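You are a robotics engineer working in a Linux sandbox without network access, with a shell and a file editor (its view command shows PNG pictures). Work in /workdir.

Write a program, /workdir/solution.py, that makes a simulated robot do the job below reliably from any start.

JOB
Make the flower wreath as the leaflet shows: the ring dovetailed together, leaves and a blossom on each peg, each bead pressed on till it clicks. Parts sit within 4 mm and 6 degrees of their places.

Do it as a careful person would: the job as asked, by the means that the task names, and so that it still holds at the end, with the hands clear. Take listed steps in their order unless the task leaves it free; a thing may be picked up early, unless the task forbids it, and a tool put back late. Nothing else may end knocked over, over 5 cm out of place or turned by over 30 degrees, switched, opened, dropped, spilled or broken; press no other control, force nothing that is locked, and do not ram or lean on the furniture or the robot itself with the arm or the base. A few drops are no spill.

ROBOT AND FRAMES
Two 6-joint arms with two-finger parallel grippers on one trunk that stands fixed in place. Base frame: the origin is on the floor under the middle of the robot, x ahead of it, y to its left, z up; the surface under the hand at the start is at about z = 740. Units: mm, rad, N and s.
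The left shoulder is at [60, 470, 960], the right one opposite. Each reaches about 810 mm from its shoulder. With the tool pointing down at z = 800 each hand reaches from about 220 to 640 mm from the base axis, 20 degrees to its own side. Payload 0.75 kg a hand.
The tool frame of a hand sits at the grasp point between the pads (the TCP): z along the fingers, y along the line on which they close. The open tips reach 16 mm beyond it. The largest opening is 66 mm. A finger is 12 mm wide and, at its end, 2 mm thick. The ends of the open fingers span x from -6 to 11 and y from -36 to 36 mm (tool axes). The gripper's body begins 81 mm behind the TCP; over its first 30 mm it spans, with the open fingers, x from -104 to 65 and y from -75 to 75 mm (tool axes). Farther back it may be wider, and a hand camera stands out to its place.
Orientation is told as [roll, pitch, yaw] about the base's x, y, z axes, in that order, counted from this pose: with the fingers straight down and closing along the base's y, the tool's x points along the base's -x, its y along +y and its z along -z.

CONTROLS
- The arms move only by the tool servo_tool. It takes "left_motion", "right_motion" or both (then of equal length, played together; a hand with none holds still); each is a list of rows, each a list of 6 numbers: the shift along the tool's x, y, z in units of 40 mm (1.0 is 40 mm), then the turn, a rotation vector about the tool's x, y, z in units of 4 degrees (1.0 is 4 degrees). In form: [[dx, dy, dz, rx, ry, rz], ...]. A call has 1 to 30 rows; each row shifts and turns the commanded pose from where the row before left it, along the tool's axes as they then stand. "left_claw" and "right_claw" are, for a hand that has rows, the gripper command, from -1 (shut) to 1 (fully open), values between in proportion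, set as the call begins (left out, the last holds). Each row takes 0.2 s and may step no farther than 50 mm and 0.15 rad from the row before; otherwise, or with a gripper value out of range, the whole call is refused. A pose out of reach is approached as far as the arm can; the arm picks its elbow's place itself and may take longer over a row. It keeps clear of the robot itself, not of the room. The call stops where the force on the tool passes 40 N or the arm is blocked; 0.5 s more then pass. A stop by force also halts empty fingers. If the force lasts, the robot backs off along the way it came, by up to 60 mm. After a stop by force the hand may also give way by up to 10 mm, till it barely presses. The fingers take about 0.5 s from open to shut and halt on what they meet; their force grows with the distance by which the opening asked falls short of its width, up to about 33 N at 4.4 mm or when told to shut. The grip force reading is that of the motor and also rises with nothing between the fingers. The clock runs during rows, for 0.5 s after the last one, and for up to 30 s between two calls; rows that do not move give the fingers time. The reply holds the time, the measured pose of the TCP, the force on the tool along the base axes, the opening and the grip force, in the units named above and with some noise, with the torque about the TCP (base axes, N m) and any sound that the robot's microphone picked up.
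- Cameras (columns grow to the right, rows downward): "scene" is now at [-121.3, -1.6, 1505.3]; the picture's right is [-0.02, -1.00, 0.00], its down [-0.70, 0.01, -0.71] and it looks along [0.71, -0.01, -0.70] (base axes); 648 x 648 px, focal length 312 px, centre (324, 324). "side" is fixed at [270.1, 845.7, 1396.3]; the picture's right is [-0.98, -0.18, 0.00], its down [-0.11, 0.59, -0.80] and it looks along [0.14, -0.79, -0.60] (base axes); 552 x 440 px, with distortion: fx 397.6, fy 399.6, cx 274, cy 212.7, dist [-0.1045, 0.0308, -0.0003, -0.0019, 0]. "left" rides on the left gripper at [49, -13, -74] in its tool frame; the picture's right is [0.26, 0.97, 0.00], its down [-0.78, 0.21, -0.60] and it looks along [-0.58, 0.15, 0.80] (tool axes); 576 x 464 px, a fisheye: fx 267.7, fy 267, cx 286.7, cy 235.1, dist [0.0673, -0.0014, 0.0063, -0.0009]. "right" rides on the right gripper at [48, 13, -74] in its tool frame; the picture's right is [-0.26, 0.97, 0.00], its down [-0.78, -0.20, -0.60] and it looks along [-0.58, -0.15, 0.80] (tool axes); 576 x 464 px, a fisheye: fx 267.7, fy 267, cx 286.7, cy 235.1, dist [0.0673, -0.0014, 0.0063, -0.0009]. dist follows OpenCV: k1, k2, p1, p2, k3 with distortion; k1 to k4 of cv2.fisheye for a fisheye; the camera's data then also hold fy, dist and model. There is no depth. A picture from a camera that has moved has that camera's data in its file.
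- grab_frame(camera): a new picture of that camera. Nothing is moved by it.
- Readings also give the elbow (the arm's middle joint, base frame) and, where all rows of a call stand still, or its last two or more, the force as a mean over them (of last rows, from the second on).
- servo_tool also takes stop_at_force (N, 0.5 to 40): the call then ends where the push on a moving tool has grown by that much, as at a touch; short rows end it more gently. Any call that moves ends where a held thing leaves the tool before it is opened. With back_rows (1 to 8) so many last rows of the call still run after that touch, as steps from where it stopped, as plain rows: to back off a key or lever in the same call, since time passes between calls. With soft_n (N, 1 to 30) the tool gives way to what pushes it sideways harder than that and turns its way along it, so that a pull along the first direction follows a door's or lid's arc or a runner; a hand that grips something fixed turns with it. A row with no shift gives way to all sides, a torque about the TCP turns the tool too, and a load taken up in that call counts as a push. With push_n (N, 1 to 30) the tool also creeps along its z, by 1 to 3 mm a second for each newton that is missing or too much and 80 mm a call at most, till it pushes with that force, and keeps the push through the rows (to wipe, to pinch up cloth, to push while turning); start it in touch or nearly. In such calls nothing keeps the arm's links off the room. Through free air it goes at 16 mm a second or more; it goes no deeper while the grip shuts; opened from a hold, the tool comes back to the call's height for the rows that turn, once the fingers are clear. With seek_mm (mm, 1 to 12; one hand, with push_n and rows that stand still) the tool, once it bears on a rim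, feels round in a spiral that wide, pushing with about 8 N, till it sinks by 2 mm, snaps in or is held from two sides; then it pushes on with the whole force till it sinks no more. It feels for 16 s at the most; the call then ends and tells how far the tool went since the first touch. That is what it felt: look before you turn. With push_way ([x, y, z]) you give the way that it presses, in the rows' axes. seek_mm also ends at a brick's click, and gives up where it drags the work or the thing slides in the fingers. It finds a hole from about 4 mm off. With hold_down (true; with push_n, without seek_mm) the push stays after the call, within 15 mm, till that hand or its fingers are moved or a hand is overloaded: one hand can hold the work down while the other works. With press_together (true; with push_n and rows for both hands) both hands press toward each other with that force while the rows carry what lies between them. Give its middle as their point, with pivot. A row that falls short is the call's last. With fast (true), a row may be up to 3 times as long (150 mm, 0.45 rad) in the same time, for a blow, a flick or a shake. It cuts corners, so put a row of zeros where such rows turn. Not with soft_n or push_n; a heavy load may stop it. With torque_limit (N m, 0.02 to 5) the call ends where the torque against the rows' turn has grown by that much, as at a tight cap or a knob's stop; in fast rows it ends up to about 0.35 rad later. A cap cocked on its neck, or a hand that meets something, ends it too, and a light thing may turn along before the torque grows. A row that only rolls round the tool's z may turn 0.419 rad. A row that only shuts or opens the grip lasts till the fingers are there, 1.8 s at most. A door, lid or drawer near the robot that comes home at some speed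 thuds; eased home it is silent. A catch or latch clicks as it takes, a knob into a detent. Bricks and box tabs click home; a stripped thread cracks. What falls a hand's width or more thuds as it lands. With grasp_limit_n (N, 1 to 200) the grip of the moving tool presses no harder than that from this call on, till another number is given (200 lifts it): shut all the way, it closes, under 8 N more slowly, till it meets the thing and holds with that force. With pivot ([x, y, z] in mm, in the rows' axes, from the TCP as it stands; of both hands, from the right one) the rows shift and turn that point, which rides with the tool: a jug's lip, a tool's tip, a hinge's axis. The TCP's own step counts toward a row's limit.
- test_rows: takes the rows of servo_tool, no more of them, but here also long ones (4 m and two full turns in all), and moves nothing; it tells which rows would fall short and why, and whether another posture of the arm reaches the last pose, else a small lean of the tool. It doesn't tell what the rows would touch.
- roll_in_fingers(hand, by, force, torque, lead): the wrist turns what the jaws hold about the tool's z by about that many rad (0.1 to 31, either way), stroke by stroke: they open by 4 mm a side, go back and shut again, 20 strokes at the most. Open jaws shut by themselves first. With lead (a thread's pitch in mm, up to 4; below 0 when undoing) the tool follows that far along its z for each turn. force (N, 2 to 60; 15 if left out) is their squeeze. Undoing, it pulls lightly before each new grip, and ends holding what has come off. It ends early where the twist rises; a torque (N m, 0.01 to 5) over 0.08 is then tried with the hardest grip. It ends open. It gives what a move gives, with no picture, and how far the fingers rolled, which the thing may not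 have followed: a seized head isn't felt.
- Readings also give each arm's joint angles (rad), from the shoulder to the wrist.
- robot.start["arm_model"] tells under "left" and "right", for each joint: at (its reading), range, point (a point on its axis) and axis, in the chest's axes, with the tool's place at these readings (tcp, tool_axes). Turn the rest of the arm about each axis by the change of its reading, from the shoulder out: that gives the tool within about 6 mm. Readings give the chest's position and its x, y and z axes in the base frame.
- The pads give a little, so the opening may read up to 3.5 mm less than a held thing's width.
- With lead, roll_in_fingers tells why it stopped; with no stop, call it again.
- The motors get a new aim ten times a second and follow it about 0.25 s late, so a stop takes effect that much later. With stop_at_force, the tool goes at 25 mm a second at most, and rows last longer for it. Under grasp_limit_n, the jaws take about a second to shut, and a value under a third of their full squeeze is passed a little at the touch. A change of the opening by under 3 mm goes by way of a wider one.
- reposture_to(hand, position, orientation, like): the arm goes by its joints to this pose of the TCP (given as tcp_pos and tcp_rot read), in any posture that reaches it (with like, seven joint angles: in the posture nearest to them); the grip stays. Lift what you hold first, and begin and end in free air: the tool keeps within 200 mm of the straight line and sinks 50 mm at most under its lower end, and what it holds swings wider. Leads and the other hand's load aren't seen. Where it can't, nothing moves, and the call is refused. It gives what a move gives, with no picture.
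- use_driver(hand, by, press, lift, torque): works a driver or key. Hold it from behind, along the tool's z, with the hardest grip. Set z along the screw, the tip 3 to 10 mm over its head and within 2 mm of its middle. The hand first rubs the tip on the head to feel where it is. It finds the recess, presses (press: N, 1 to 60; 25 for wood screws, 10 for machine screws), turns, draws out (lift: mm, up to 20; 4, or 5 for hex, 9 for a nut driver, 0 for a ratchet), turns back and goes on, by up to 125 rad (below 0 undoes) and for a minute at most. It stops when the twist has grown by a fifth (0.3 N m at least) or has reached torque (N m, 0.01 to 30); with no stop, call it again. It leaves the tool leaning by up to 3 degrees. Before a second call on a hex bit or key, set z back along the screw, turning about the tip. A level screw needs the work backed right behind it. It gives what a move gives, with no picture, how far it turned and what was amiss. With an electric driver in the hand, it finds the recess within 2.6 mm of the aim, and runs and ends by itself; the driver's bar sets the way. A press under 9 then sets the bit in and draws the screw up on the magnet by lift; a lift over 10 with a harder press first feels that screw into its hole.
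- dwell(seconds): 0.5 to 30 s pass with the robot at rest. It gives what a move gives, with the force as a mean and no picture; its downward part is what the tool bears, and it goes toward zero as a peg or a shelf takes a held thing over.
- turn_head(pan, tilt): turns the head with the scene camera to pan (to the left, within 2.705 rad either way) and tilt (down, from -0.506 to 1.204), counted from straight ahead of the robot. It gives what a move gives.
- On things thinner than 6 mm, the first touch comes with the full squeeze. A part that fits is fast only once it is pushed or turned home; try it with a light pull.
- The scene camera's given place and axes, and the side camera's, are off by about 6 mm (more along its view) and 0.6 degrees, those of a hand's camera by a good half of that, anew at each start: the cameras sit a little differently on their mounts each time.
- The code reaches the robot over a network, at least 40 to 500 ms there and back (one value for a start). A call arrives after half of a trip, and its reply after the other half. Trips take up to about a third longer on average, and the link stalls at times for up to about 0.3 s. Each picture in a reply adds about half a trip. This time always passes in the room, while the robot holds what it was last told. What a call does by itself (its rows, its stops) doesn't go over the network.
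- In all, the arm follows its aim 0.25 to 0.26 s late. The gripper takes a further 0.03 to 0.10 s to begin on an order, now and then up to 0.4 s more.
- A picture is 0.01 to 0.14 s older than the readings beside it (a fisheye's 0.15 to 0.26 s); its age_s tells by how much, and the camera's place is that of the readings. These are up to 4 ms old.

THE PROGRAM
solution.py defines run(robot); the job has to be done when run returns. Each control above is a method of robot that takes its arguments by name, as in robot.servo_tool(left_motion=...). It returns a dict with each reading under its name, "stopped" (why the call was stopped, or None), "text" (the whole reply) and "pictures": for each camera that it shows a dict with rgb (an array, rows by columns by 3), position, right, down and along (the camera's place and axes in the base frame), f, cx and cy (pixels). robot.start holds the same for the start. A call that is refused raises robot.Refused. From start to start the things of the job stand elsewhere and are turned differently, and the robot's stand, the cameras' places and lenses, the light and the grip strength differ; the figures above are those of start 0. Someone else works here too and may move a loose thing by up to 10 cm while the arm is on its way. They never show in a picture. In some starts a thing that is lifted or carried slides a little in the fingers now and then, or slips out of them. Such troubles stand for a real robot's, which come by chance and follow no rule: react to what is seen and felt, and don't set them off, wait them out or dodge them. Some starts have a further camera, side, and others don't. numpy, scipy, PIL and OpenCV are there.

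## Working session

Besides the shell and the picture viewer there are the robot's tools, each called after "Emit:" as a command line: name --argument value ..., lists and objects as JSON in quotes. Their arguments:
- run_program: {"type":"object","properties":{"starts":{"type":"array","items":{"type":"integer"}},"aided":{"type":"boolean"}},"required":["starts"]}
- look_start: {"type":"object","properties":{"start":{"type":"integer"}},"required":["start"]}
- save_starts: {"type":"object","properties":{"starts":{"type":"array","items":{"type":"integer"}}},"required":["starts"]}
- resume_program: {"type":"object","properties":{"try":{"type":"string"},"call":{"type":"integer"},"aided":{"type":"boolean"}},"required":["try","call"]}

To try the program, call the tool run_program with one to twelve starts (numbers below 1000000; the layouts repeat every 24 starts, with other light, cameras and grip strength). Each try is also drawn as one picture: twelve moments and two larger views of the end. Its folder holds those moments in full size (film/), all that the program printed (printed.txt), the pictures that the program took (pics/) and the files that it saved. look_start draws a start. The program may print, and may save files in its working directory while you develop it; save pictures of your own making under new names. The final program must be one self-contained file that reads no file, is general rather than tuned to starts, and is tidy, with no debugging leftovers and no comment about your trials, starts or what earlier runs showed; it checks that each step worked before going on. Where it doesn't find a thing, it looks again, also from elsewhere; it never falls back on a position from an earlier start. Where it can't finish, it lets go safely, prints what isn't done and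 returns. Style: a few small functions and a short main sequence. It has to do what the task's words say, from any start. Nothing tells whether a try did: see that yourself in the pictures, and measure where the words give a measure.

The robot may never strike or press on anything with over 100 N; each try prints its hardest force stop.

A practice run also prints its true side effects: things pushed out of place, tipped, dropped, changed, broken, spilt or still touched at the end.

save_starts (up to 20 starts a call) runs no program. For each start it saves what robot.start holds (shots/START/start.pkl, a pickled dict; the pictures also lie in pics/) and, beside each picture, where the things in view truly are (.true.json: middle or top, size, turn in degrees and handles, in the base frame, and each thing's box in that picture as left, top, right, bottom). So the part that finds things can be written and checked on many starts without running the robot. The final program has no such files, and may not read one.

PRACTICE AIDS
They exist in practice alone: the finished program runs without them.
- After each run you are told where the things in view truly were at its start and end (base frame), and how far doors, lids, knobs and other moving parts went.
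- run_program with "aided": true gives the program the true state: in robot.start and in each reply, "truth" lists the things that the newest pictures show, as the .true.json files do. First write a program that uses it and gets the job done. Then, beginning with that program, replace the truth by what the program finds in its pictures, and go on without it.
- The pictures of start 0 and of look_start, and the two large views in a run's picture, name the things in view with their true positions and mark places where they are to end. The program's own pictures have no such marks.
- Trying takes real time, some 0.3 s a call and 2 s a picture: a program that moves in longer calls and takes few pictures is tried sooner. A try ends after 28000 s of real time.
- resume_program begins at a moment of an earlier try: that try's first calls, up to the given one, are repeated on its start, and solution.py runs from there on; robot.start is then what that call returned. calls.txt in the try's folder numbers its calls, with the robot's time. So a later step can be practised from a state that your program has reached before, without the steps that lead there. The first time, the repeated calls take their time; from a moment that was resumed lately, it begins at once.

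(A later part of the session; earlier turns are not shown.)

```bash
cd /workdir && ls runs/026_start82/pics | head -30 | tr '\n' ' '; cat dev/mont.py; cat src/c_vision.py
```

```text
000_left.json 000_left.png 000_right.json 000_right.png 000_scene.json 000_scene.png 000_side.json 000_side.png 007_scene.json 007_scene.png 010_right.json 010_right.png 013_right.json 013_right.png 016_right.json 016_right.png 020_right.json 020_right.png 025_right.json 025_right.png 029_right.json 029_right.png 036_left.json 036_left.png 038_left.json 038_left.png 041_left.json 041_left.png 044_left.json 044_left.png import sys,cv2,numpy as np
def mont(ims,cols,out,sc=1):
    ims=[cv2.resize(i,None,fx=sc,fy=sc,interpolation=cv2.INTER_CUBIC if sc>1 else cv2.INTER_AREA) if sc!=1 else i for i in ims]
    h=max(i.shape[0] for i in ims);w=max(i.shape[1] for i in ims)
    rows=(len(ims)+cols-1)//cols
    M=np.zeros((rows*h,cols*w,3),np.uint8)
    for k,i in enumerate(ims): M[k//cols*h:k//cols*h+i.shape[0],k%cols*w:k%cols*w+i.shape[1]]=i
    cv2.imwrite(out,M)
if __name__=='__main__':
    cols=int(sys.argv[1]);sc=float(sys.argv[2]);ims=[]
    for f in sys.argv[3:]:
        i=cv2.imread(f); cv2.putText(i,f.split('/')[-1][:-4],(5,20),0,.6,(0,255,255),2); ims.append(i)
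    mont(ims,cols,'/workdir/tmp/m.png',sc)
# ----------------------------------------------------------------------------- pictures

# Colours as (log red/green, log green/blue), counted from the grey of the trays' felt.
HUES = {"wood": (0.21, 0.38), "green": (-0.45, 0.59), "mat": (-0.45, 0.24),
        "blue": (-0.30, -0.16), "purple": (0.36, -0.39), "pink": (0.42, -0.12), "navy": (0, -0.8),
        "yellow": (0.13, 0.72), "table": (0.17, 0.23)}
GAMMA = 2.2


def chroma(rgb):
    """The colour without its brightness. Highlights, which a camera flattens, are stretched again."""
    levels = np.log(rgb + 4.0 + np.maximum(rgb - 200, 0) ** 2 / 50)
    return levels[..., :2] - levels[..., 1:]


def camera_pose(picture):
    """The camera's pose as the robot reads it."""
    u, _, v = np.linalg.svd(np.array([picture["right"], picture["down"], picture["along"]], float).T)
    T = pose(picture["position"])
    T[:3, :3] = u @ v
    return T


class View:
    """A picture with its lens, the pose it was taken from, its colour cast and its blind parts."""

    def __init__(self, picture, T, cast):
        self.rgb, self.T, self.cast = np.float32(picture["rgb"]), T, cast
        self.focal = np.array([picture["f"], picture.get("fy", picture["f"])])
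        self.centre = np.array([picture["cx"], picture["cy"]])
        self.fisheye = picture.get("model") == "fisheye"
        self.bend = np.r_[1, picture.get("dist", [])[:4 if self.fisheye else 2]][::-1]
        self.blind = cv2.dilate(np.uint8(cv2.blur(self.rgb.max(2), (5, 5)) < 5), np.ones((15, 15)))

    def pixels(self, points, T=None):
        """Where points show, given in the frame T or else in the base frame."""
        seen = apply(inv(self.T) if T is None else inv(self.T) @ T, points)
        off = np.hypot(seen[..., 0], seen[..., 1]) + 1e-9
        angle = np.arctan2(off, seen[..., 2])
        angle = angle if self.fisheye else np.tan(np.minimum(angle, 1.4))
        radius = angle * np.polyval(self.bend, np.minimum(angle, 1.5) ** 2)
        return seen[..., :2] * (radius / off)[..., None] * self.focal + self.centre

    def rays(self, pixels):
        """The sight lines through these pixels, along the base axes."""
        flat = (pixels - self.centre) / self.focal
        angle = radius = norm(flat, axis=-1, keepdims=True)
        for _ in range(10):
            angle = radius / np.polyval(self.bend, angle ** 2)
        angle = angle if self.fisheye else np.arctan(angle)
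        return np.concatenate([unit(flat) * np.sin(angle), np.cos(angle)], -1) @ self.T[:3, :3].T

    def shows(self, pixels):
        return sample(self.blind, pixels, 1) == 0

    def shown_share(self, solid, T):
        return self.shows(self.pixels(at_height(solid.rim, 0), T)).mean()

    def contrast(self, solid, poses):
        """For each pose of a board, how much more of its colour shows just within its rim than just outside."""
        inner, outer = (self.pixels(at_height(solid.rim[::4] * size, solid.high), poses) for size in (0.93, 1.07))
        within, outside = (self.likeness(sample(self.rgb, pixels), solid.hue) for pixels in (inner, outer))
        return ((within - outside) * self.shows(inner) * self.shows(outer)).sum(1)

    def likeness(self, rgb, hue):
        """How well colours match a hue, from 0 to 1."""
        if hue == "black":
            return np.clip(1.2 - rgb.mean(-1) / 130, 0, 1)
        colour = chroma(rgb) - self.cast
        if hue == "felt":
            return np.clip(1.25 - norm(colour, axis=-1) / 0.25, 0, 1)
        a, b = np.array(HUES[hue]) / np.dot(HUES[hue], HUES[hue])
        along, across = colour @ (a, b), abs(colour @ (-b, a))
        return np.clip(np.minimum(along - 1.5 * across, 9 if hue == "yellow" else 5 - 2 * along), 0, 1)


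def find_edges(view, solid, T, others, reach):
    """Seeks the solid's edges up to reach pixels from where they should show.

    others are (solid, pose) pairs that may hide it. Gives for each edge point that should show:
    the point, its normal, the pixel found, its weight (0 if none) and whether it must be found.
    """
    eye = view.T[:3, 3]
    points, normals, faint, side = solid.edges(lambda p: view.pixels(p, T), apply(inv(T), eye))
    places = view.pixels(points, T)
    if not len(points):
        return points, normals, places, side, faint
    visible = view.shows(places + 3 * normals) & view.shows(places - 3 * normals)
    if type(solid) is Plate:
        visible &= solid.crossings(points, apply(inv(T), eye))[0] > -0.4
    for other, where in others:
        local = apply(inv(where) @ T, points)
        before, anywhere = other.crossings(local, apply(inv(where), eye))
        visible &= before > 0.8
        if other is solid is BOARD:
            visible &= (other.beside(local) > 8) | (abs(local - points)[:, 2] > 2.5)
        if other.hue == solid.hue:
            faint |= anywhere < 1.5
    points, normals, faint, side, places = (a[visible] for a in (points, normals, faint, side, places))
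    if not len(points):
        return points, normals, places, side, faint
    run = np.arange(-reach - 2, reach + 2.1, 0.5)
    rgb = sample(view.rgb, places[:, None] + normals[:, None] * run[:, None])
    match, run = view.likeness(rgb, solid.hue), run[4:-4]
    light = rgb ** GAMMA
    change, contrast = rgb[:, 2:-6] - rgb[:, 6:-2], norm(light[:, 2:-6] - light[:, 6:-2], axis=-1)
    darker, paler = change.sum(-1) > 0, np.clip(5 * (match[:, :-8] - match[:, 8:]), 0, 1)
    on_wood = 0.25 * darker * (solid is BOARD) * (side[:, None] <= 1.5)
    right_way = np.where(faint[:, None], darker, np.maximum(paler, on_wood))
    near = abs(run) <= np.where((side > 3.5) & (reach < 6), side / 2, reach)[:, None]
    score = norm(change, axis=-1) * np.clip((2 + (solid is BOARD)) * match[:, :-8] - 0.5, 0, 1) * right_way * near
    rows, peak = np.arange(len(points)), score.argmax(1)
    for _ in range(3):
        peak = peak.clip(1, len(run) - 2)
        a, b, c = (contrast[rows, peak + k] for k in (-1, 0, 1))
        offset = run[peak] + 0.25 * (c - a) / np.maximum(2 * b - a - c, abs(c - a) + 1e-6)
        peak += np.argmax([a, b, c], 0) - 1
    found = (score.max(1) > 8) & (b >= a) & (b >= c)
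    weight = found * np.where(faint, 0.3, 1) / (1 + (side * (side <= 3.5)) ** 2)
    return points, normals, places + normals * offset[:, None], weight, ~faint


class Fit:
    """The pose near T in which the solids best match the picture's edges.

    prior is T's covariance and guess a better pose to begin with. share is the part of the
    outline that was found again; (weight, pull) is the measurement in information form.
    """

    def __init__(self, view, solids, T, prior, others=(), guess=None):
        self.step = np.zeros(6) if guess is None else step_to(T, guess)
        scale, size = view.focal[0] / norm(T[:3, 3] - view.T[:3, 3]), abs(solids[0].outline).max()
        doubt = 3 * scale * np.sqrt(prior[0, 0] + prior[1, 1] + prior[5, 5] * size ** 2 / 2)
        first = min(doubt, max(8, size / 8) * scale) if guess is None else min(7, max(3, size / 16) * scale)
        for reach in [r for r in (16, 11, 7, 5) if r <= first] + [3, 2]:
            now = stepped(T, self.step)
            edges = [find_edges(view, s, now, [(o, now) for o in solids if o is not s] + list(others), reach)
                     for s in solids if s.hue]
            points, normals, found, trust, needed = (np.concatenate(column) for column in zip(*edges))
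            self.hits = self.share = self.merit = 0
            if (trust > 0).sum() < 8:
                return
            for _ in range(3):
                miss = self.improve(view, T, prior, points, normals, found, trust, reach)
        self.T = stepped(T, self.step)
        hit = (trust > 0) & (abs(miss) < 1.1)
        columns = points[:, :2] @ (1, 1j)
        self.hits, self.share = int(hit.sum()), np.isin(columns[needed], columns[hit]).sum() / max(needed.sum(), 1)
        self.merit = self.hits * self.share

    def improve(self, view, T, prior, points, normals, found, trust, reach):
        """One robust Gauss-Newton step. Gives each edge's miss in pixels."""
        nudges = np.vstack([np.zeros(3), 0.01 * np.eye(3)])[:, None]
        misses = ((view.pixels(points + nudges, stepped(T, self.step)) - found) * normals).sum(-1)
        miss, slope = misses[0], (misses[1:] - misses[0]).T / 0.01
        J = np.c_[slope, np.cross(points, slope)]
        trust = trust / (1 + (4 * miss / reach) ** 2)
        trust = trust / ((0.15 * reach) ** 2 * max(1, trust.sum() / 25))
        self.weight = (J.T * trust) @ J
        self.pull = self.weight @ self.step - J.T @ (trust * miss)
        self.step = solve(self.weight + inv(prior), self.pull)
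        return miss


def best_fit(view, solids, T, prior, others, guesses, thorough=False):
    """The best fit from any guess. With thorough, a segment that fits poorly is also tried slid and tipped."""
    fit = max((Fit(view, solids, T, prior, others, guess) for guess in guesses), key=lambda fit: fit.merit)
    for _ in range(2):
        if not (thorough and solids[0] is BOARD and 0.3 < fit.share < 0.8):
            break
        away = pose(5 * unit((fit.T - view.T)[:3, 3] * (1, 1, 0)))
        guesses = [shift @ fit.T @ change for shift in (pose(), away)
                   for change in (pose(), round_ring(0.09), round_ring(-0.09), about("y", 0.2), about("y", -0.2))]
        fit = max([fit] + [Fit(view, solids, T, prior, others, guess) for guess in guesses], key=lambda fit: fit.merit)
    return fit


def in_sight(points, eye, others):
    """Which of the points none of the other solids hides."""
    misses = [other.crossings(apply(inv(where), points), apply(inv(where), eye))[0] for other, where in others]
    return (np.reshape(misses, (-1, len(points))) > 2).all(0)


def find_seam(view, T, others):
    """How far round the ring the dark seam at a segment's socket shows from where it should; None if unclear."""
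    ends = (BOARD.beside(apply(round_ring(-pi / 3), at_height(BOARD.rim, 0))) < 1) & (abs(norm(BOARD.rim + (RING, 0), axis=1) - RING) < 19.5)
    slides = np.arange(-20, 20.1, 0.4)
    poses = T @ np.array([round_ring(slide / RING) for slide in slides])
    lines = np.array([apply(poses, at_height(BOARD.widened(out)[ends], BOARD.high)) for out in (-1.2, 0.3, 1.8)])
    pixels, eye = view.pixels(lines), view.T[:3, 3]
    clear = view.shows(pixels[1]) & (norm(lines[1] - eye, axis=-1) < 200)
    clear &= in_sight(lines[1].reshape(-1, 3), eye, others if clear.any() else ()).reshape(clear.shape)
    left, middle, right = (np.log(sample(view.rgb, line).sum(-1) + 15) for line in pixels)
    scores = ((np.minimum(left, right) - middle).clip(-0.1, 0.3) * clear).sum(1) / (clear.sum(1) + 14)
    best = slides[scores.argmax()]
    if scores.max() > max(0.06, 2 * scores[abs(slides - best) > 3].max()):
        return np.average(slides, weights=(scores - 0.6 * scores.max()).clip(0))
    return None


def bead_misfits(view, at):
    """For each way that a bead can lie, how badly its outline and its dark bore match the picture."""
    ways, run = polar(1, np.arange(48) * pi / 24), np.arange(5.5, 12.5, 0.1)
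    scale, centre = view.focal[0] / norm(at - view.T[:3, 3]), view.pixels(at[None])[0]
    yellow = sample(view.rgb, centre + scale * ways[:, None] * run[:, None]) @ (0.5, 0.5, -1)
    fall = -gaussian_filter(yellow, (0, 1), order=(0, 1), mode="nearest")
    rough = median_filter(gaussian_filter(fall, 1, mode=("wrap", "nearest")).argmax(1), 5, mode="wrap")
    edge = (fall * (abs(run - run[rough, None]) < 0.6)).argmax(1)
    lies = pose(at) @ BEAD_LIES
    outlines = (view.pixels(apply(lies, BEAD.points)) - centre) / scale
    misses = ((ways * run[edge, None]) @ ways.T).max(0) - (outlines @ ways.T).max(1)
    shifts = misses @ ways / 24
    bore, rim = (sample(view.rgb, view.pixels(apply(lies, at_height(disc(radius), z))) + scale * shifts[:, None])[..., 0]
                 for radius, z in ((1.8, -6.3), (5.6, -7)))
    brightness = bore.mean(1) / (np.percentile(rim, 30, axis=1) + 1e-3)
    facing = np.clip(3 * lies[:, :3, 2] @ unit(at - view.T[:3, 3]) - 0.5, 0, 1)
    return (misses - shifts @ ways.T).std(1) + facing * np.clip(brightness - 0.85, -0.3, 0.15)


def shows_back(view, T, hue):
    """Whether a blossom at T lacks its paler inner petals; None if too little of it shows."""
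    angles = np.arange(5)[:, None] * 2 * pi / 5 + (-0.12, 0, 0.12)
    pixels = view.pixels(np.array([at_height(polar(radius, angles.ravel() + turn), z)
                                   for radius, turn, z in ((21, 0, 3), (13, pi / 5, 6))]), T)
    rgb = sample(view.rgb, pixels) + 4
    clear = (view.shows(pixels) & (view.likeness(rgb, hue) > 0.3)).all(0)
    outer, inner = rgb.min(-1) / rgb.max(-1)
    return bool(np.median((inner / outer)[clear]) < 1.07) if clear.sum() > 10 else None


def slopes_of(image, blur):
    return np.dstack(np.gradient(cv2.GaussianBlur(np.float32(image), (0, 0), blur)))


def search(view, kind, low, high, z, count):
    """The count best places for a thing that lies flat at height z, between the corners low and high.

    Gives (score, pose) pairs, best first. The score is the share of the outline where its colour ends.
    """
    solid = SHAPES[kind][0]
    cell = 2 if solid is BOARD else 1.5 if kind in SETS else 4
    half = int((norm(solid.outline, axis=1).max() + 8) / cell)
    axes = [np.arange(a - half * cell, b + (half + 1) * cell, cell) for a, b in zip(low, high)]
    pixels = view.pixels(at_height(np.stack(np.meshgrid(*axes), -1), z + solid.high * (kind != "bead")))
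    rgb, shown = sample(view.rgb, pixels), view.shows(pixels)
    match = view.likeness(rgb, solid.hue)
    slopes = slopes_of(match, 1)
    inside = np.clip(2.5 * cv2.dilate(match, np.ones((5, 5))) - 0.5, 0, 1)
    slopes *= (inside * cv2.erode(np.uint8(shown), None) / (norm(slopes, axis=-1) + 0.02))[..., None]
    if kind not in SETS:
        yaws = radians(np.arange(-12.5, 13, 2.5))
    else:
        yaws = [0] if kind == "bead" else np.arange(0, 2 * pi / SYMMETRY.get(kind, 1), radians(7.5))
    best, turn = -np.inf, 0.0
    for yaw in yaws:
        stamp = np.zeros((2 * half + 1,) * 2, np.float32)
        outline = apply(about("z", yaw), at_height(solid.outline, 0))[:, :2]
        stamp = slopes_of(cv2.fillPoly(stamp, [np.int32((outline / cell + half) * 16)], 1, shift=4), 0.7)
        score = cv2.matchTemplate(slopes, stamp / norm(stamp, axis=-1).sum(), cv2.TM_CCORR)
        best, turn = np.maximum(best, score), np.where(score > best, yaw, turn)
    if solid is BOARD:
        ribbon = cv2.dilate(np.float32(view.likeness(rgb, "navy") > 0.3) * shown, np.ones((4, 4)))
        best *= (cv2.GaussianBlur(ribbon, (0, 0), 15 / cell)[half:-half, half:-half] > 0.08) == (kind == "bow")
    places = []
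    for _ in range(count):
        _, score, _, (column, row) = cv2.minMaxLoc(best)
        places.append((score, pose((axes[0][column + half], axes[1][row + half], z), UP * turn[row, column])))
        cv2.circle(best, (column, row), int(0.8 * np.ptp(solid.outline, axis=0).min() / cell), -9, -1)
    return places
```

```bash
cd /workdir && F=($(ls runs/026_start82/pics/*.png | grep -v /000_ | sort -V)); python3 dev/mont.py 3 1 ${F[8]} ${F[10]} ${F[11]} ${F[15]} ${F[17]} ${F[19]}
```

```text
(no output)
```

View /workdir/tmp/m.png

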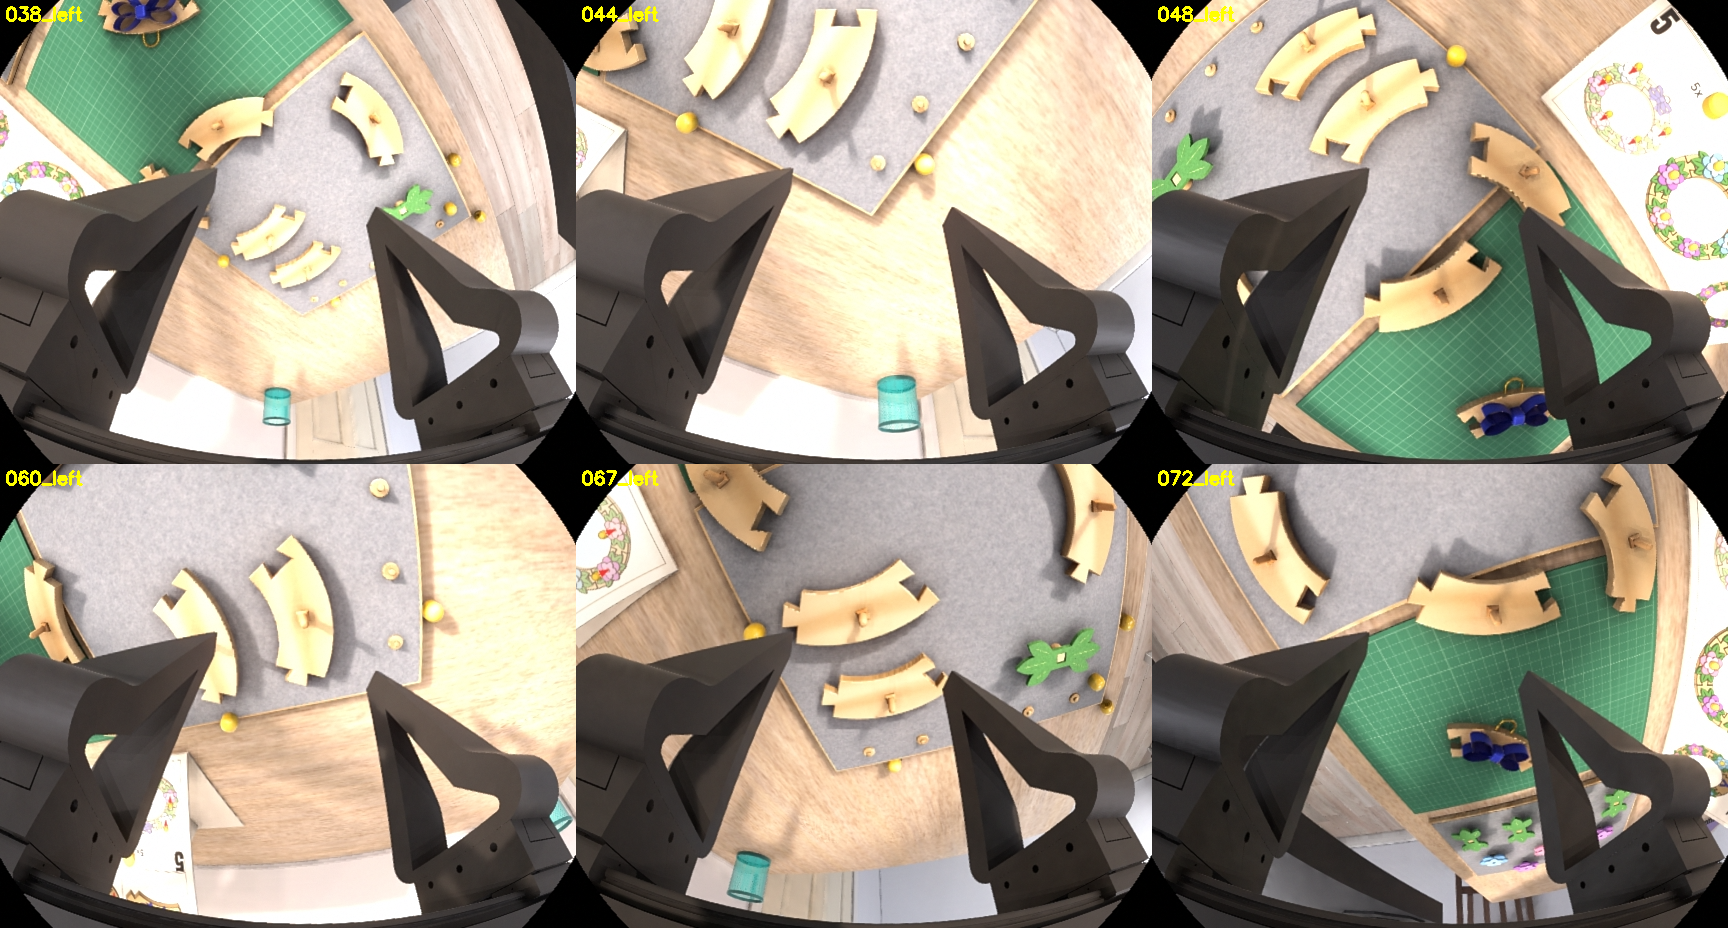

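```bash
cd /workdir && wc -l src/*.py && cat src/c_vision.py
```

```text
   109 src/a_geometry.py
   161 src/b_parts.py
   269 src/c_vision.py
   262 src/d_arms.py
   464 src/e_world.py
   271 src/f_plan.py
   327 src/g_skills.py
   195 src/h_main.py
  2058 total
# ----------------------------------------------------------------------------- pictures

# Colours as (log red/green, log green/blue), counted from the grey of the trays' felt.
HUES = {"wood": (0.21, 0.38), "green": (-0.45, 0.59), "mat": (-0.45, 0.24),
        "blue": (-0.30, -0.16), "purple": (0.36, -0.39), "pink": (0.42, -0.12), "navy": (0, -0.8),
        "yellow": (0.13, 0.72), "table": (0.17, 0.23)}
GAMMA = 2.2


def chroma(rgb):
    """The colour without its brightness. Highlights, which a camera flattens, are stretched again."""
    levels = np.log(rgb + 4.0 + np.maximum(rgb - 200, 0) ** 2 / 50)
    return levels[..., :2] - levels[..., 1:]


def camera_pose(picture):
    """The camera's pose as the robot reads it."""
    u, _, v = np.linalg.svd(np.array([picture["right"], picture["down"], picture["along"]], float).T)
    T = pose(picture["position"])
    T[:3, :3] = u @ v
    return T


class View:
    """A picture with its lens, the pose it was taken from, its colour cast and its blind parts."""

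    def __init__(self, picture, T, cast):
        self.rgb, self.T, self.cast = np.float32(picture["rgb"]), T, cast
        self.focal = np.array([picture["f"], picture.get("fy", picture["f"])])
        self.centre = np.array([picture["cx"], picture["cy"]])
        self.fisheye = picture.get("model") == "fisheye"
        self.bend = np.r_[1, picture.get("dist", [])[:4 if self.fisheye else 2]][::-1]
        self.blind = cv2.dilate(np.uint8(cv2.blur(self.rgb.max(2), (5, 5)) < 5), np.ones((15, 15)))

    def pixels(self, points, T=None):
        """Where points show, given in the frame T or else in the base frame."""
        seen = apply(inv(self.T) if T is None else inv(self.T) @ T, points)
        off = np.hypot(seen[..., 0], seen[..., 1]) + 1e-9
        angle = np.arctan2(off, seen[..., 2])
        angle = angle if self.fisheye else np.tan(np.minimum(angle, 1.4))
        radius = angle * np.polyval(self.bend, np.minimum(angle, 1.5) ** 2)
        return seen[..., :2] * (radius / off)[..., None] * self.focal + self.centre

    def rays(self, pixels):
        """The sight lines through these pixels, along the base axes."""
        flat = (pixels - self.centre) / self.focal
        angle = radius = norm(flat, axis=-1, keepdims=True)
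        for _ in range(10):
            angle = radius / np.polyval(self.bend, angle ** 2)
        angle = angle if self.fisheye else np.arctan(angle)
        return np.concatenate([unit(flat) * np.sin(angle), np.cos(angle)], -1) @ self.T[:3, :3].T

    def shows(self, pixels):
        return sample(self.blind, pixels, 1) == 0

    def shown_share(self, solid, T):
        return self.shows(self.pixels(at_height(solid.rim, 0), T)).mean()

    def contrast(self, solid, poses):
        """For each pose of a board, how much more of its colour shows just within its rim than just outside."""
        inner, outer = (self.pixels(at_height(solid.rim[::4] * size, solid.high), poses) for size in (0.93, 1.07))
        within, outside = (self.likeness(sample(self.rgb, pixels), solid.hue) for pixels in (inner, outer))
        return ((within - outside) * self.shows(inner) * self.shows(outer)).sum(1)

    def likeness(self, rgb, hue):
        """How well colours match a hue, from 0 to 1."""
        if hue == "black":
            return np.clip(1.2 - rgb.mean(-1) / 130, 0, 1)
        colour = chroma(rgb) - self.cast
        if hue == "felt":
            return np.clip(1.25 - norm(colour, axis=-1) / 0.25, 0, 1)
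        a, b = np.array(HUES[hue]) / np.dot(HUES[hue], HUES[hue])
        along, across = colour @ (a, b), abs(colour @ (-b, a))
        return np.clip(np.minimum(along - 1.5 * across, 9 if hue == "yellow" else 5 - 2 * along), 0, 1)


def find_edges(view, solid, T, others, reach):
    """Seeks the solid's edges up to reach pixels from where they should show.

    others are (solid, pose) pairs that may hide it. Gives for each edge point that should show:
    the point, its normal, the pixel found, its weight (0 if none) and whether it must be found.
    """
    eye = view.T[:3, 3]
    points, normals, faint, side = solid.edges(lambda p: view.pixels(p, T), apply(inv(T), eye))
    places = view.pixels(points, T)
    if not len(points):
        return points, normals, places, side, faint
    visible = view.shows(places + 3 * normals) & view.shows(places - 3 * normals)
    if type(solid) is Plate:
        visible &= solid.crossings(points, apply(inv(T), eye))[0] > -0.4
    for other, where in others:
        local = apply(inv(where) @ T, points)
        before, anywhere = other.crossings(local, apply(inv(where), eye))
        visible &= before > 0.8
        if other is solid is BOARD:
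            visible &= (other.beside(local) > 8) | (abs(local - points)[:, 2] > 2.5)
        if other.hue == solid.hue:
            faint |= anywhere < 1.5
    points, normals, faint, side, places = (a[visible] for a in (points, normals, faint, side, places))
    if not len(points):
        return points, normals, places, side, faint
    run = np.arange(-reach - 2, reach + 2.1, 0.5)
    rgb = sample(view.rgb, places[:, None] + normals[:, None] * run[:, None])
    match, run = view.likeness(rgb, solid.hue), run[4:-4]
    light = rgb ** GAMMA
    change, contrast = rgb[:, 2:-6] - rgb[:, 6:-2], norm(light[:, 2:-6] - light[:, 6:-2], axis=-1)
    darker, paler = change.sum(-1) > 0, np.clip(5 * (match[:, :-8] - match[:, 8:]), 0, 1)
    on_wood = 0.25 * darker * (solid is BOARD) * (side[:, None] <= 1.5)
    right_way = np.where(faint[:, None], darker, np.maximum(paler, on_wood))
    near = abs(run) <= np.where((side > 3.5) & (reach < 6), side / 2, reach)[:, None]
    score = norm(change, axis=-1) * np.clip((2 + (solid is BOARD)) * match[:, :-8] - 0.5, 0, 1) * right_way * near
    rows, peak = np.arange(len(points)), score.argmax(1)
    for _ in range(3):
        peak = peak.clip(1, len(run) - 2)
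        a, b, c = (contrast[rows, peak + k] for k in (-1, 0, 1))
        offset = run[peak] + 0.25 * (c - a) / np.maximum(2 * b - a - c, abs(c - a) + 1e-6)
        peak += np.argmax([a, b, c], 0) - 1
    found = (score.max(1) > 8) & (b >= a) & (b >= c)
    weight = found * np.where(faint, 0.3, 1) / (1 + (side * (side <= 3.5)) ** 2)
    return points, normals, places + normals * offset[:, None], weight, ~faint


class Fit:
    """The pose near T in which the solids best match the picture's edges.

    prior is T's covariance and guess a better pose to begin with. share is the part of the
    outline that was found again; (weight, pull) is the measurement in information form.
    """

    def __init__(self, view, solids, T, prior, others=(), guess=None):
        self.step = np.zeros(6) if guess is None else step_to(T, guess)
        scale, size = view.focal[0] / norm(T[:3, 3] - view.T[:3, 3]), abs(solids[0].outline).max()
        doubt = 3 * scale * np.sqrt(prior[0, 0] + prior[1, 1] + prior[5, 5] * size ** 2 / 2)
        first = min(doubt, max(8, size / 8) * scale) if guess is None else min(7, max(3, size / 16) * scale)
        for reach in [r for r in (16, 11, 7, 5) if r <= first] + [3, 2]:
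            now = stepped(T, self.step)
            edges = [find_edges(view, s, now, [(o, now) for o in solids if o is not s] + list(others), reach)
                     for s in solids if s.hue]
            points, normals, found, trust, needed = (np.concatenate(column) for column in zip(*edges))
            self.hits = self.share = self.merit = 0
            if (trust > 0).sum() < 8:
                return
            for _ in range(3):
                miss = self.improve(view, T, prior, points, normals, found, trust, reach)
        self.T = stepped(T, self.step)
        hit = (trust > 0) & (abs(miss) < 1.1)
        columns = points[:, :2] @ (1, 1j)
        self.hits, self.share = int(hit.sum()), np.isin(columns[needed], columns[hit]).sum() / max(needed.sum(), 1)
        self.merit = self.hits * self.share

    def improve(self, view, T, prior, points, normals, found, trust, reach):
        """One robust Gauss-Newton step. Gives each edge's miss in pixels."""
        nudges = np.vstack([np.zeros(3), 0.01 * np.eye(3)])[:, None]
        misses = ((view.pixels(points + nudges, stepped(T, self.step)) - found) * normals).sum(-1)
        miss, slope = misses[0], (misses[1:] - misses[0]).T / 0.01
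        J = np.c_[slope, np.cross(points, slope)]
        trust = trust / (1 + (4 * miss / reach) ** 2)
        trust = trust / ((0.15 * reach) ** 2 * max(1, trust.sum() / 25))
        self.weight = (J.T * trust) @ J
        self.pull = self.weight @ self.step - J.T @ (trust * miss)
        self.step = solve(self.weight + inv(prior), self.pull)
        return miss


def best_fit(view, solids, T, prior, others, guesses, thorough=False):
    """The best fit from any guess. With thorough, a segment that fits poorly is also tried slid and tipped."""
    fit = max((Fit(view, solids, T, prior, others, guess) for guess in guesses), key=lambda fit: fit.merit)
    for _ in range(2):
        if not (thorough and solids[0] is BOARD and 0.3 < fit.share < 0.8):
            break
        away = pose(5 * unit((fit.T - view.T)[:3, 3] * (1, 1, 0)))
        guesses = [shift @ fit.T @ change for shift in (pose(), away)
                   for change in (pose(), round_ring(0.09), round_ring(-0.09), about("y", 0.2), about("y", -0.2))]
        fit = max([fit] + [Fit(view, solids, T, prior, others, guess) for guess in guesses], key=lambda fit: fit.merit)
    return fit


def in_sight(points, eye, others):
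    """Which of the points none of the other solids hides."""
    misses = [other.crossings(apply(inv(where), points), apply(inv(where), eye))[0] for other, where in others]
    return (np.reshape(misses, (-1, len(points))) > 2).all(0)


def find_seam(view, T, others):
    """How far round the ring the dark seam at a segment's socket shows from where it should; None if unclear."""
    ends = (BOARD.beside(apply(round_ring(-pi / 3), at_height(BOARD.rim, 0))) < 1) & (abs(norm(BOARD.rim + (RING, 0), axis=1) - RING) < 19.5)
    slides = np.arange(-20, 20.1, 0.4)
    poses = T @ np.array([round_ring(slide / RING) for slide in slides])
    lines = np.array([apply(poses, at_height(BOARD.widened(out)[ends], BOARD.high)) for out in (-1.2, 0.3, 1.8)])
    pixels, eye = view.pixels(lines), view.T[:3, 3]
    clear = view.shows(pixels[1]) & (norm(lines[1] - eye, axis=-1) < 200)
    clear &= in_sight(lines[1].reshape(-1, 3), eye, others if clear.any() else ()).reshape(clear.shape)
    left, middle, right = (np.log(sample(view.rgb, line).sum(-1) + 15) for line in pixels)
    scores = ((np.minimum(left, right) - middle).clip(-0.1, 0.3) * clear).sum(1) / (clear.sum(1) + 14)
    best = slides[scores.argmax()]
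    if scores.max() > max(0.06, 2 * scores[abs(slides - best) > 3].max()):
        return np.average(slides, weights=(scores - 0.6 * scores.max()).clip(0))
    return None


def bead_misfits(view, at):
    """For each way that a bead can lie, how badly its outline and its dark bore match the picture."""
    ways, run = polar(1, np.arange(48) * pi / 24), np.arange(5.5, 12.5, 0.1)
    scale, centre = view.focal[0] / norm(at - view.T[:3, 3]), view.pixels(at[None])[0]
    yellow = sample(view.rgb, centre + scale * ways[:, None] * run[:, None]) @ (0.5, 0.5, -1)
    fall = -gaussian_filter(yellow, (0, 1), order=(0, 1), mode="nearest")
    rough = median_filter(gaussian_filter(fall, 1, mode=("wrap", "nearest")).argmax(1), 5, mode="wrap")
    edge = (fall * (abs(run - run[rough, None]) < 0.6)).argmax(1)
    lies = pose(at) @ BEAD_LIES
    outlines = (view.pixels(apply(lies, BEAD.points)) - centre) / scale
    misses = ((ways * run[edge, None]) @ ways.T).max(0) - (outlines @ ways.T).max(1)
    shifts = misses @ ways / 24
    bore, rim = (sample(view.rgb, view.pixels(apply(lies, at_height(disc(radius), z))) + scale * shifts[:, None])[..., 0]
                 for radius, z in ((1.8, -6.3), (5.6, -7)))
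    brightness = bore.mean(1) / (np.percentile(rim, 30, axis=1) + 1e-3)
    facing = np.clip(3 * lies[:, :3, 2] @ unit(at - view.T[:3, 3]) - 0.5, 0, 1)
    return (misses - shifts @ ways.T).std(1) + facing * np.clip(brightness - 0.85, -0.3, 0.15)


def shows_back(view, T, hue):
    """Whether a blossom at T lacks its paler inner petals; None if too little of it shows."""
    angles = np.arange(5)[:, None] * 2 * pi / 5 + (-0.12, 0, 0.12)
    pixels = view.pixels(np.array([at_height(polar(radius, angles.ravel() + turn), z)
                                   for radius, turn, z in ((21, 0, 3), (13, pi / 5, 6))]), T)
    rgb = sample(view.rgb, pixels) + 4
    clear = (view.shows(pixels) & (view.likeness(rgb, hue) > 0.3)).all(0)
    outer, inner = rgb.min(-1) / rgb.max(-1)
    return bool(np.median((inner / outer)[clear]) < 1.07) if clear.sum() > 10 else None


def slopes_of(image, blur):
    return np.dstack(np.gradient(cv2.GaussianBlur(np.float32(image), (0, 0), blur)))


def search(view, kind, low, high, z, count):
    """The count best places for a thing that lies flat at height z, between the corners low and high.

    Gives (score, pose) pairs, best first. The score is the share of the outline where its colour ends.
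    """
    solid = SHAPES[kind][0]
    cell = 2 if solid is BOARD else 1.5 if kind in SETS else 4
    half = int((norm(solid.outline, axis=1).max() + 8) / cell)
    axes = [np.arange(a - half * cell, b + (half + 1) * cell, cell) for a, b in zip(low, high)]
    pixels = view.pixels(at_height(np.stack(np.meshgrid(*axes), -1), z + solid.high * (kind != "bead")))
    rgb, shown = sample(view.rgb, pixels), view.shows(pixels)
    match = view.likeness(rgb, solid.hue)
    slopes = slopes_of(match, 1)
    inside = np.clip(2.5 * cv2.dilate(match, np.ones((5, 5))) - 0.5, 0, 1)
    slopes *= (inside * cv2.erode(np.uint8(shown), None) / (norm(slopes, axis=-1) + 0.02))[..., None]
    if kind not in SETS:
        yaws = radians(np.arange(-12.5, 13, 2.5))
    else:
        yaws = [0] if kind == "bead" else np.arange(0, 2 * pi / SYMMETRY.get(kind, 1), radians(7.5))
    best, turn = -np.inf, 0.0
    for yaw in yaws:
        stamp = np.zeros((2 * half + 1,) * 2, np.float32)
        outline = apply(about("z", yaw), at_height(solid.outline, 0))[:, :2]
        stamp = slopes_of(cv2.fillPoly(stamp, [np.int32((outline / cell + half) * 16)], 1, shift=4), 0.7)
        score = cv2.matchTemplate(slopes, stamp / norm(stamp, axis=-1).sum(), cv2.TM_CCORR)
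        best, turn = np.maximum(best, score), np.where(score > best, yaw, turn)
    if solid is BOARD:
        ribbon = cv2.dilate(np.float32(view.likeness(rgb, "navy") > 0.3) * shown, np.ones((4, 4)))
        best *= (cv2.GaussianBlur(ribbon, (0, 0), 15 / cell)[half:-half, half:-half] > 0.08) == (kind == "bow")
    places = []
    for _ in range(count):
        _, score, _, (column, row) = cv2.minMaxLoc(best)
        places.append((score, pose((axes[0][column + half], axes[1][row + half], z), UP * turn[row, column])))
        cv2.circle(best, (column, row), int(0.8 * np.ptp(solid.outline, axis=0).min() / cell), -9, -1)
    return places
```

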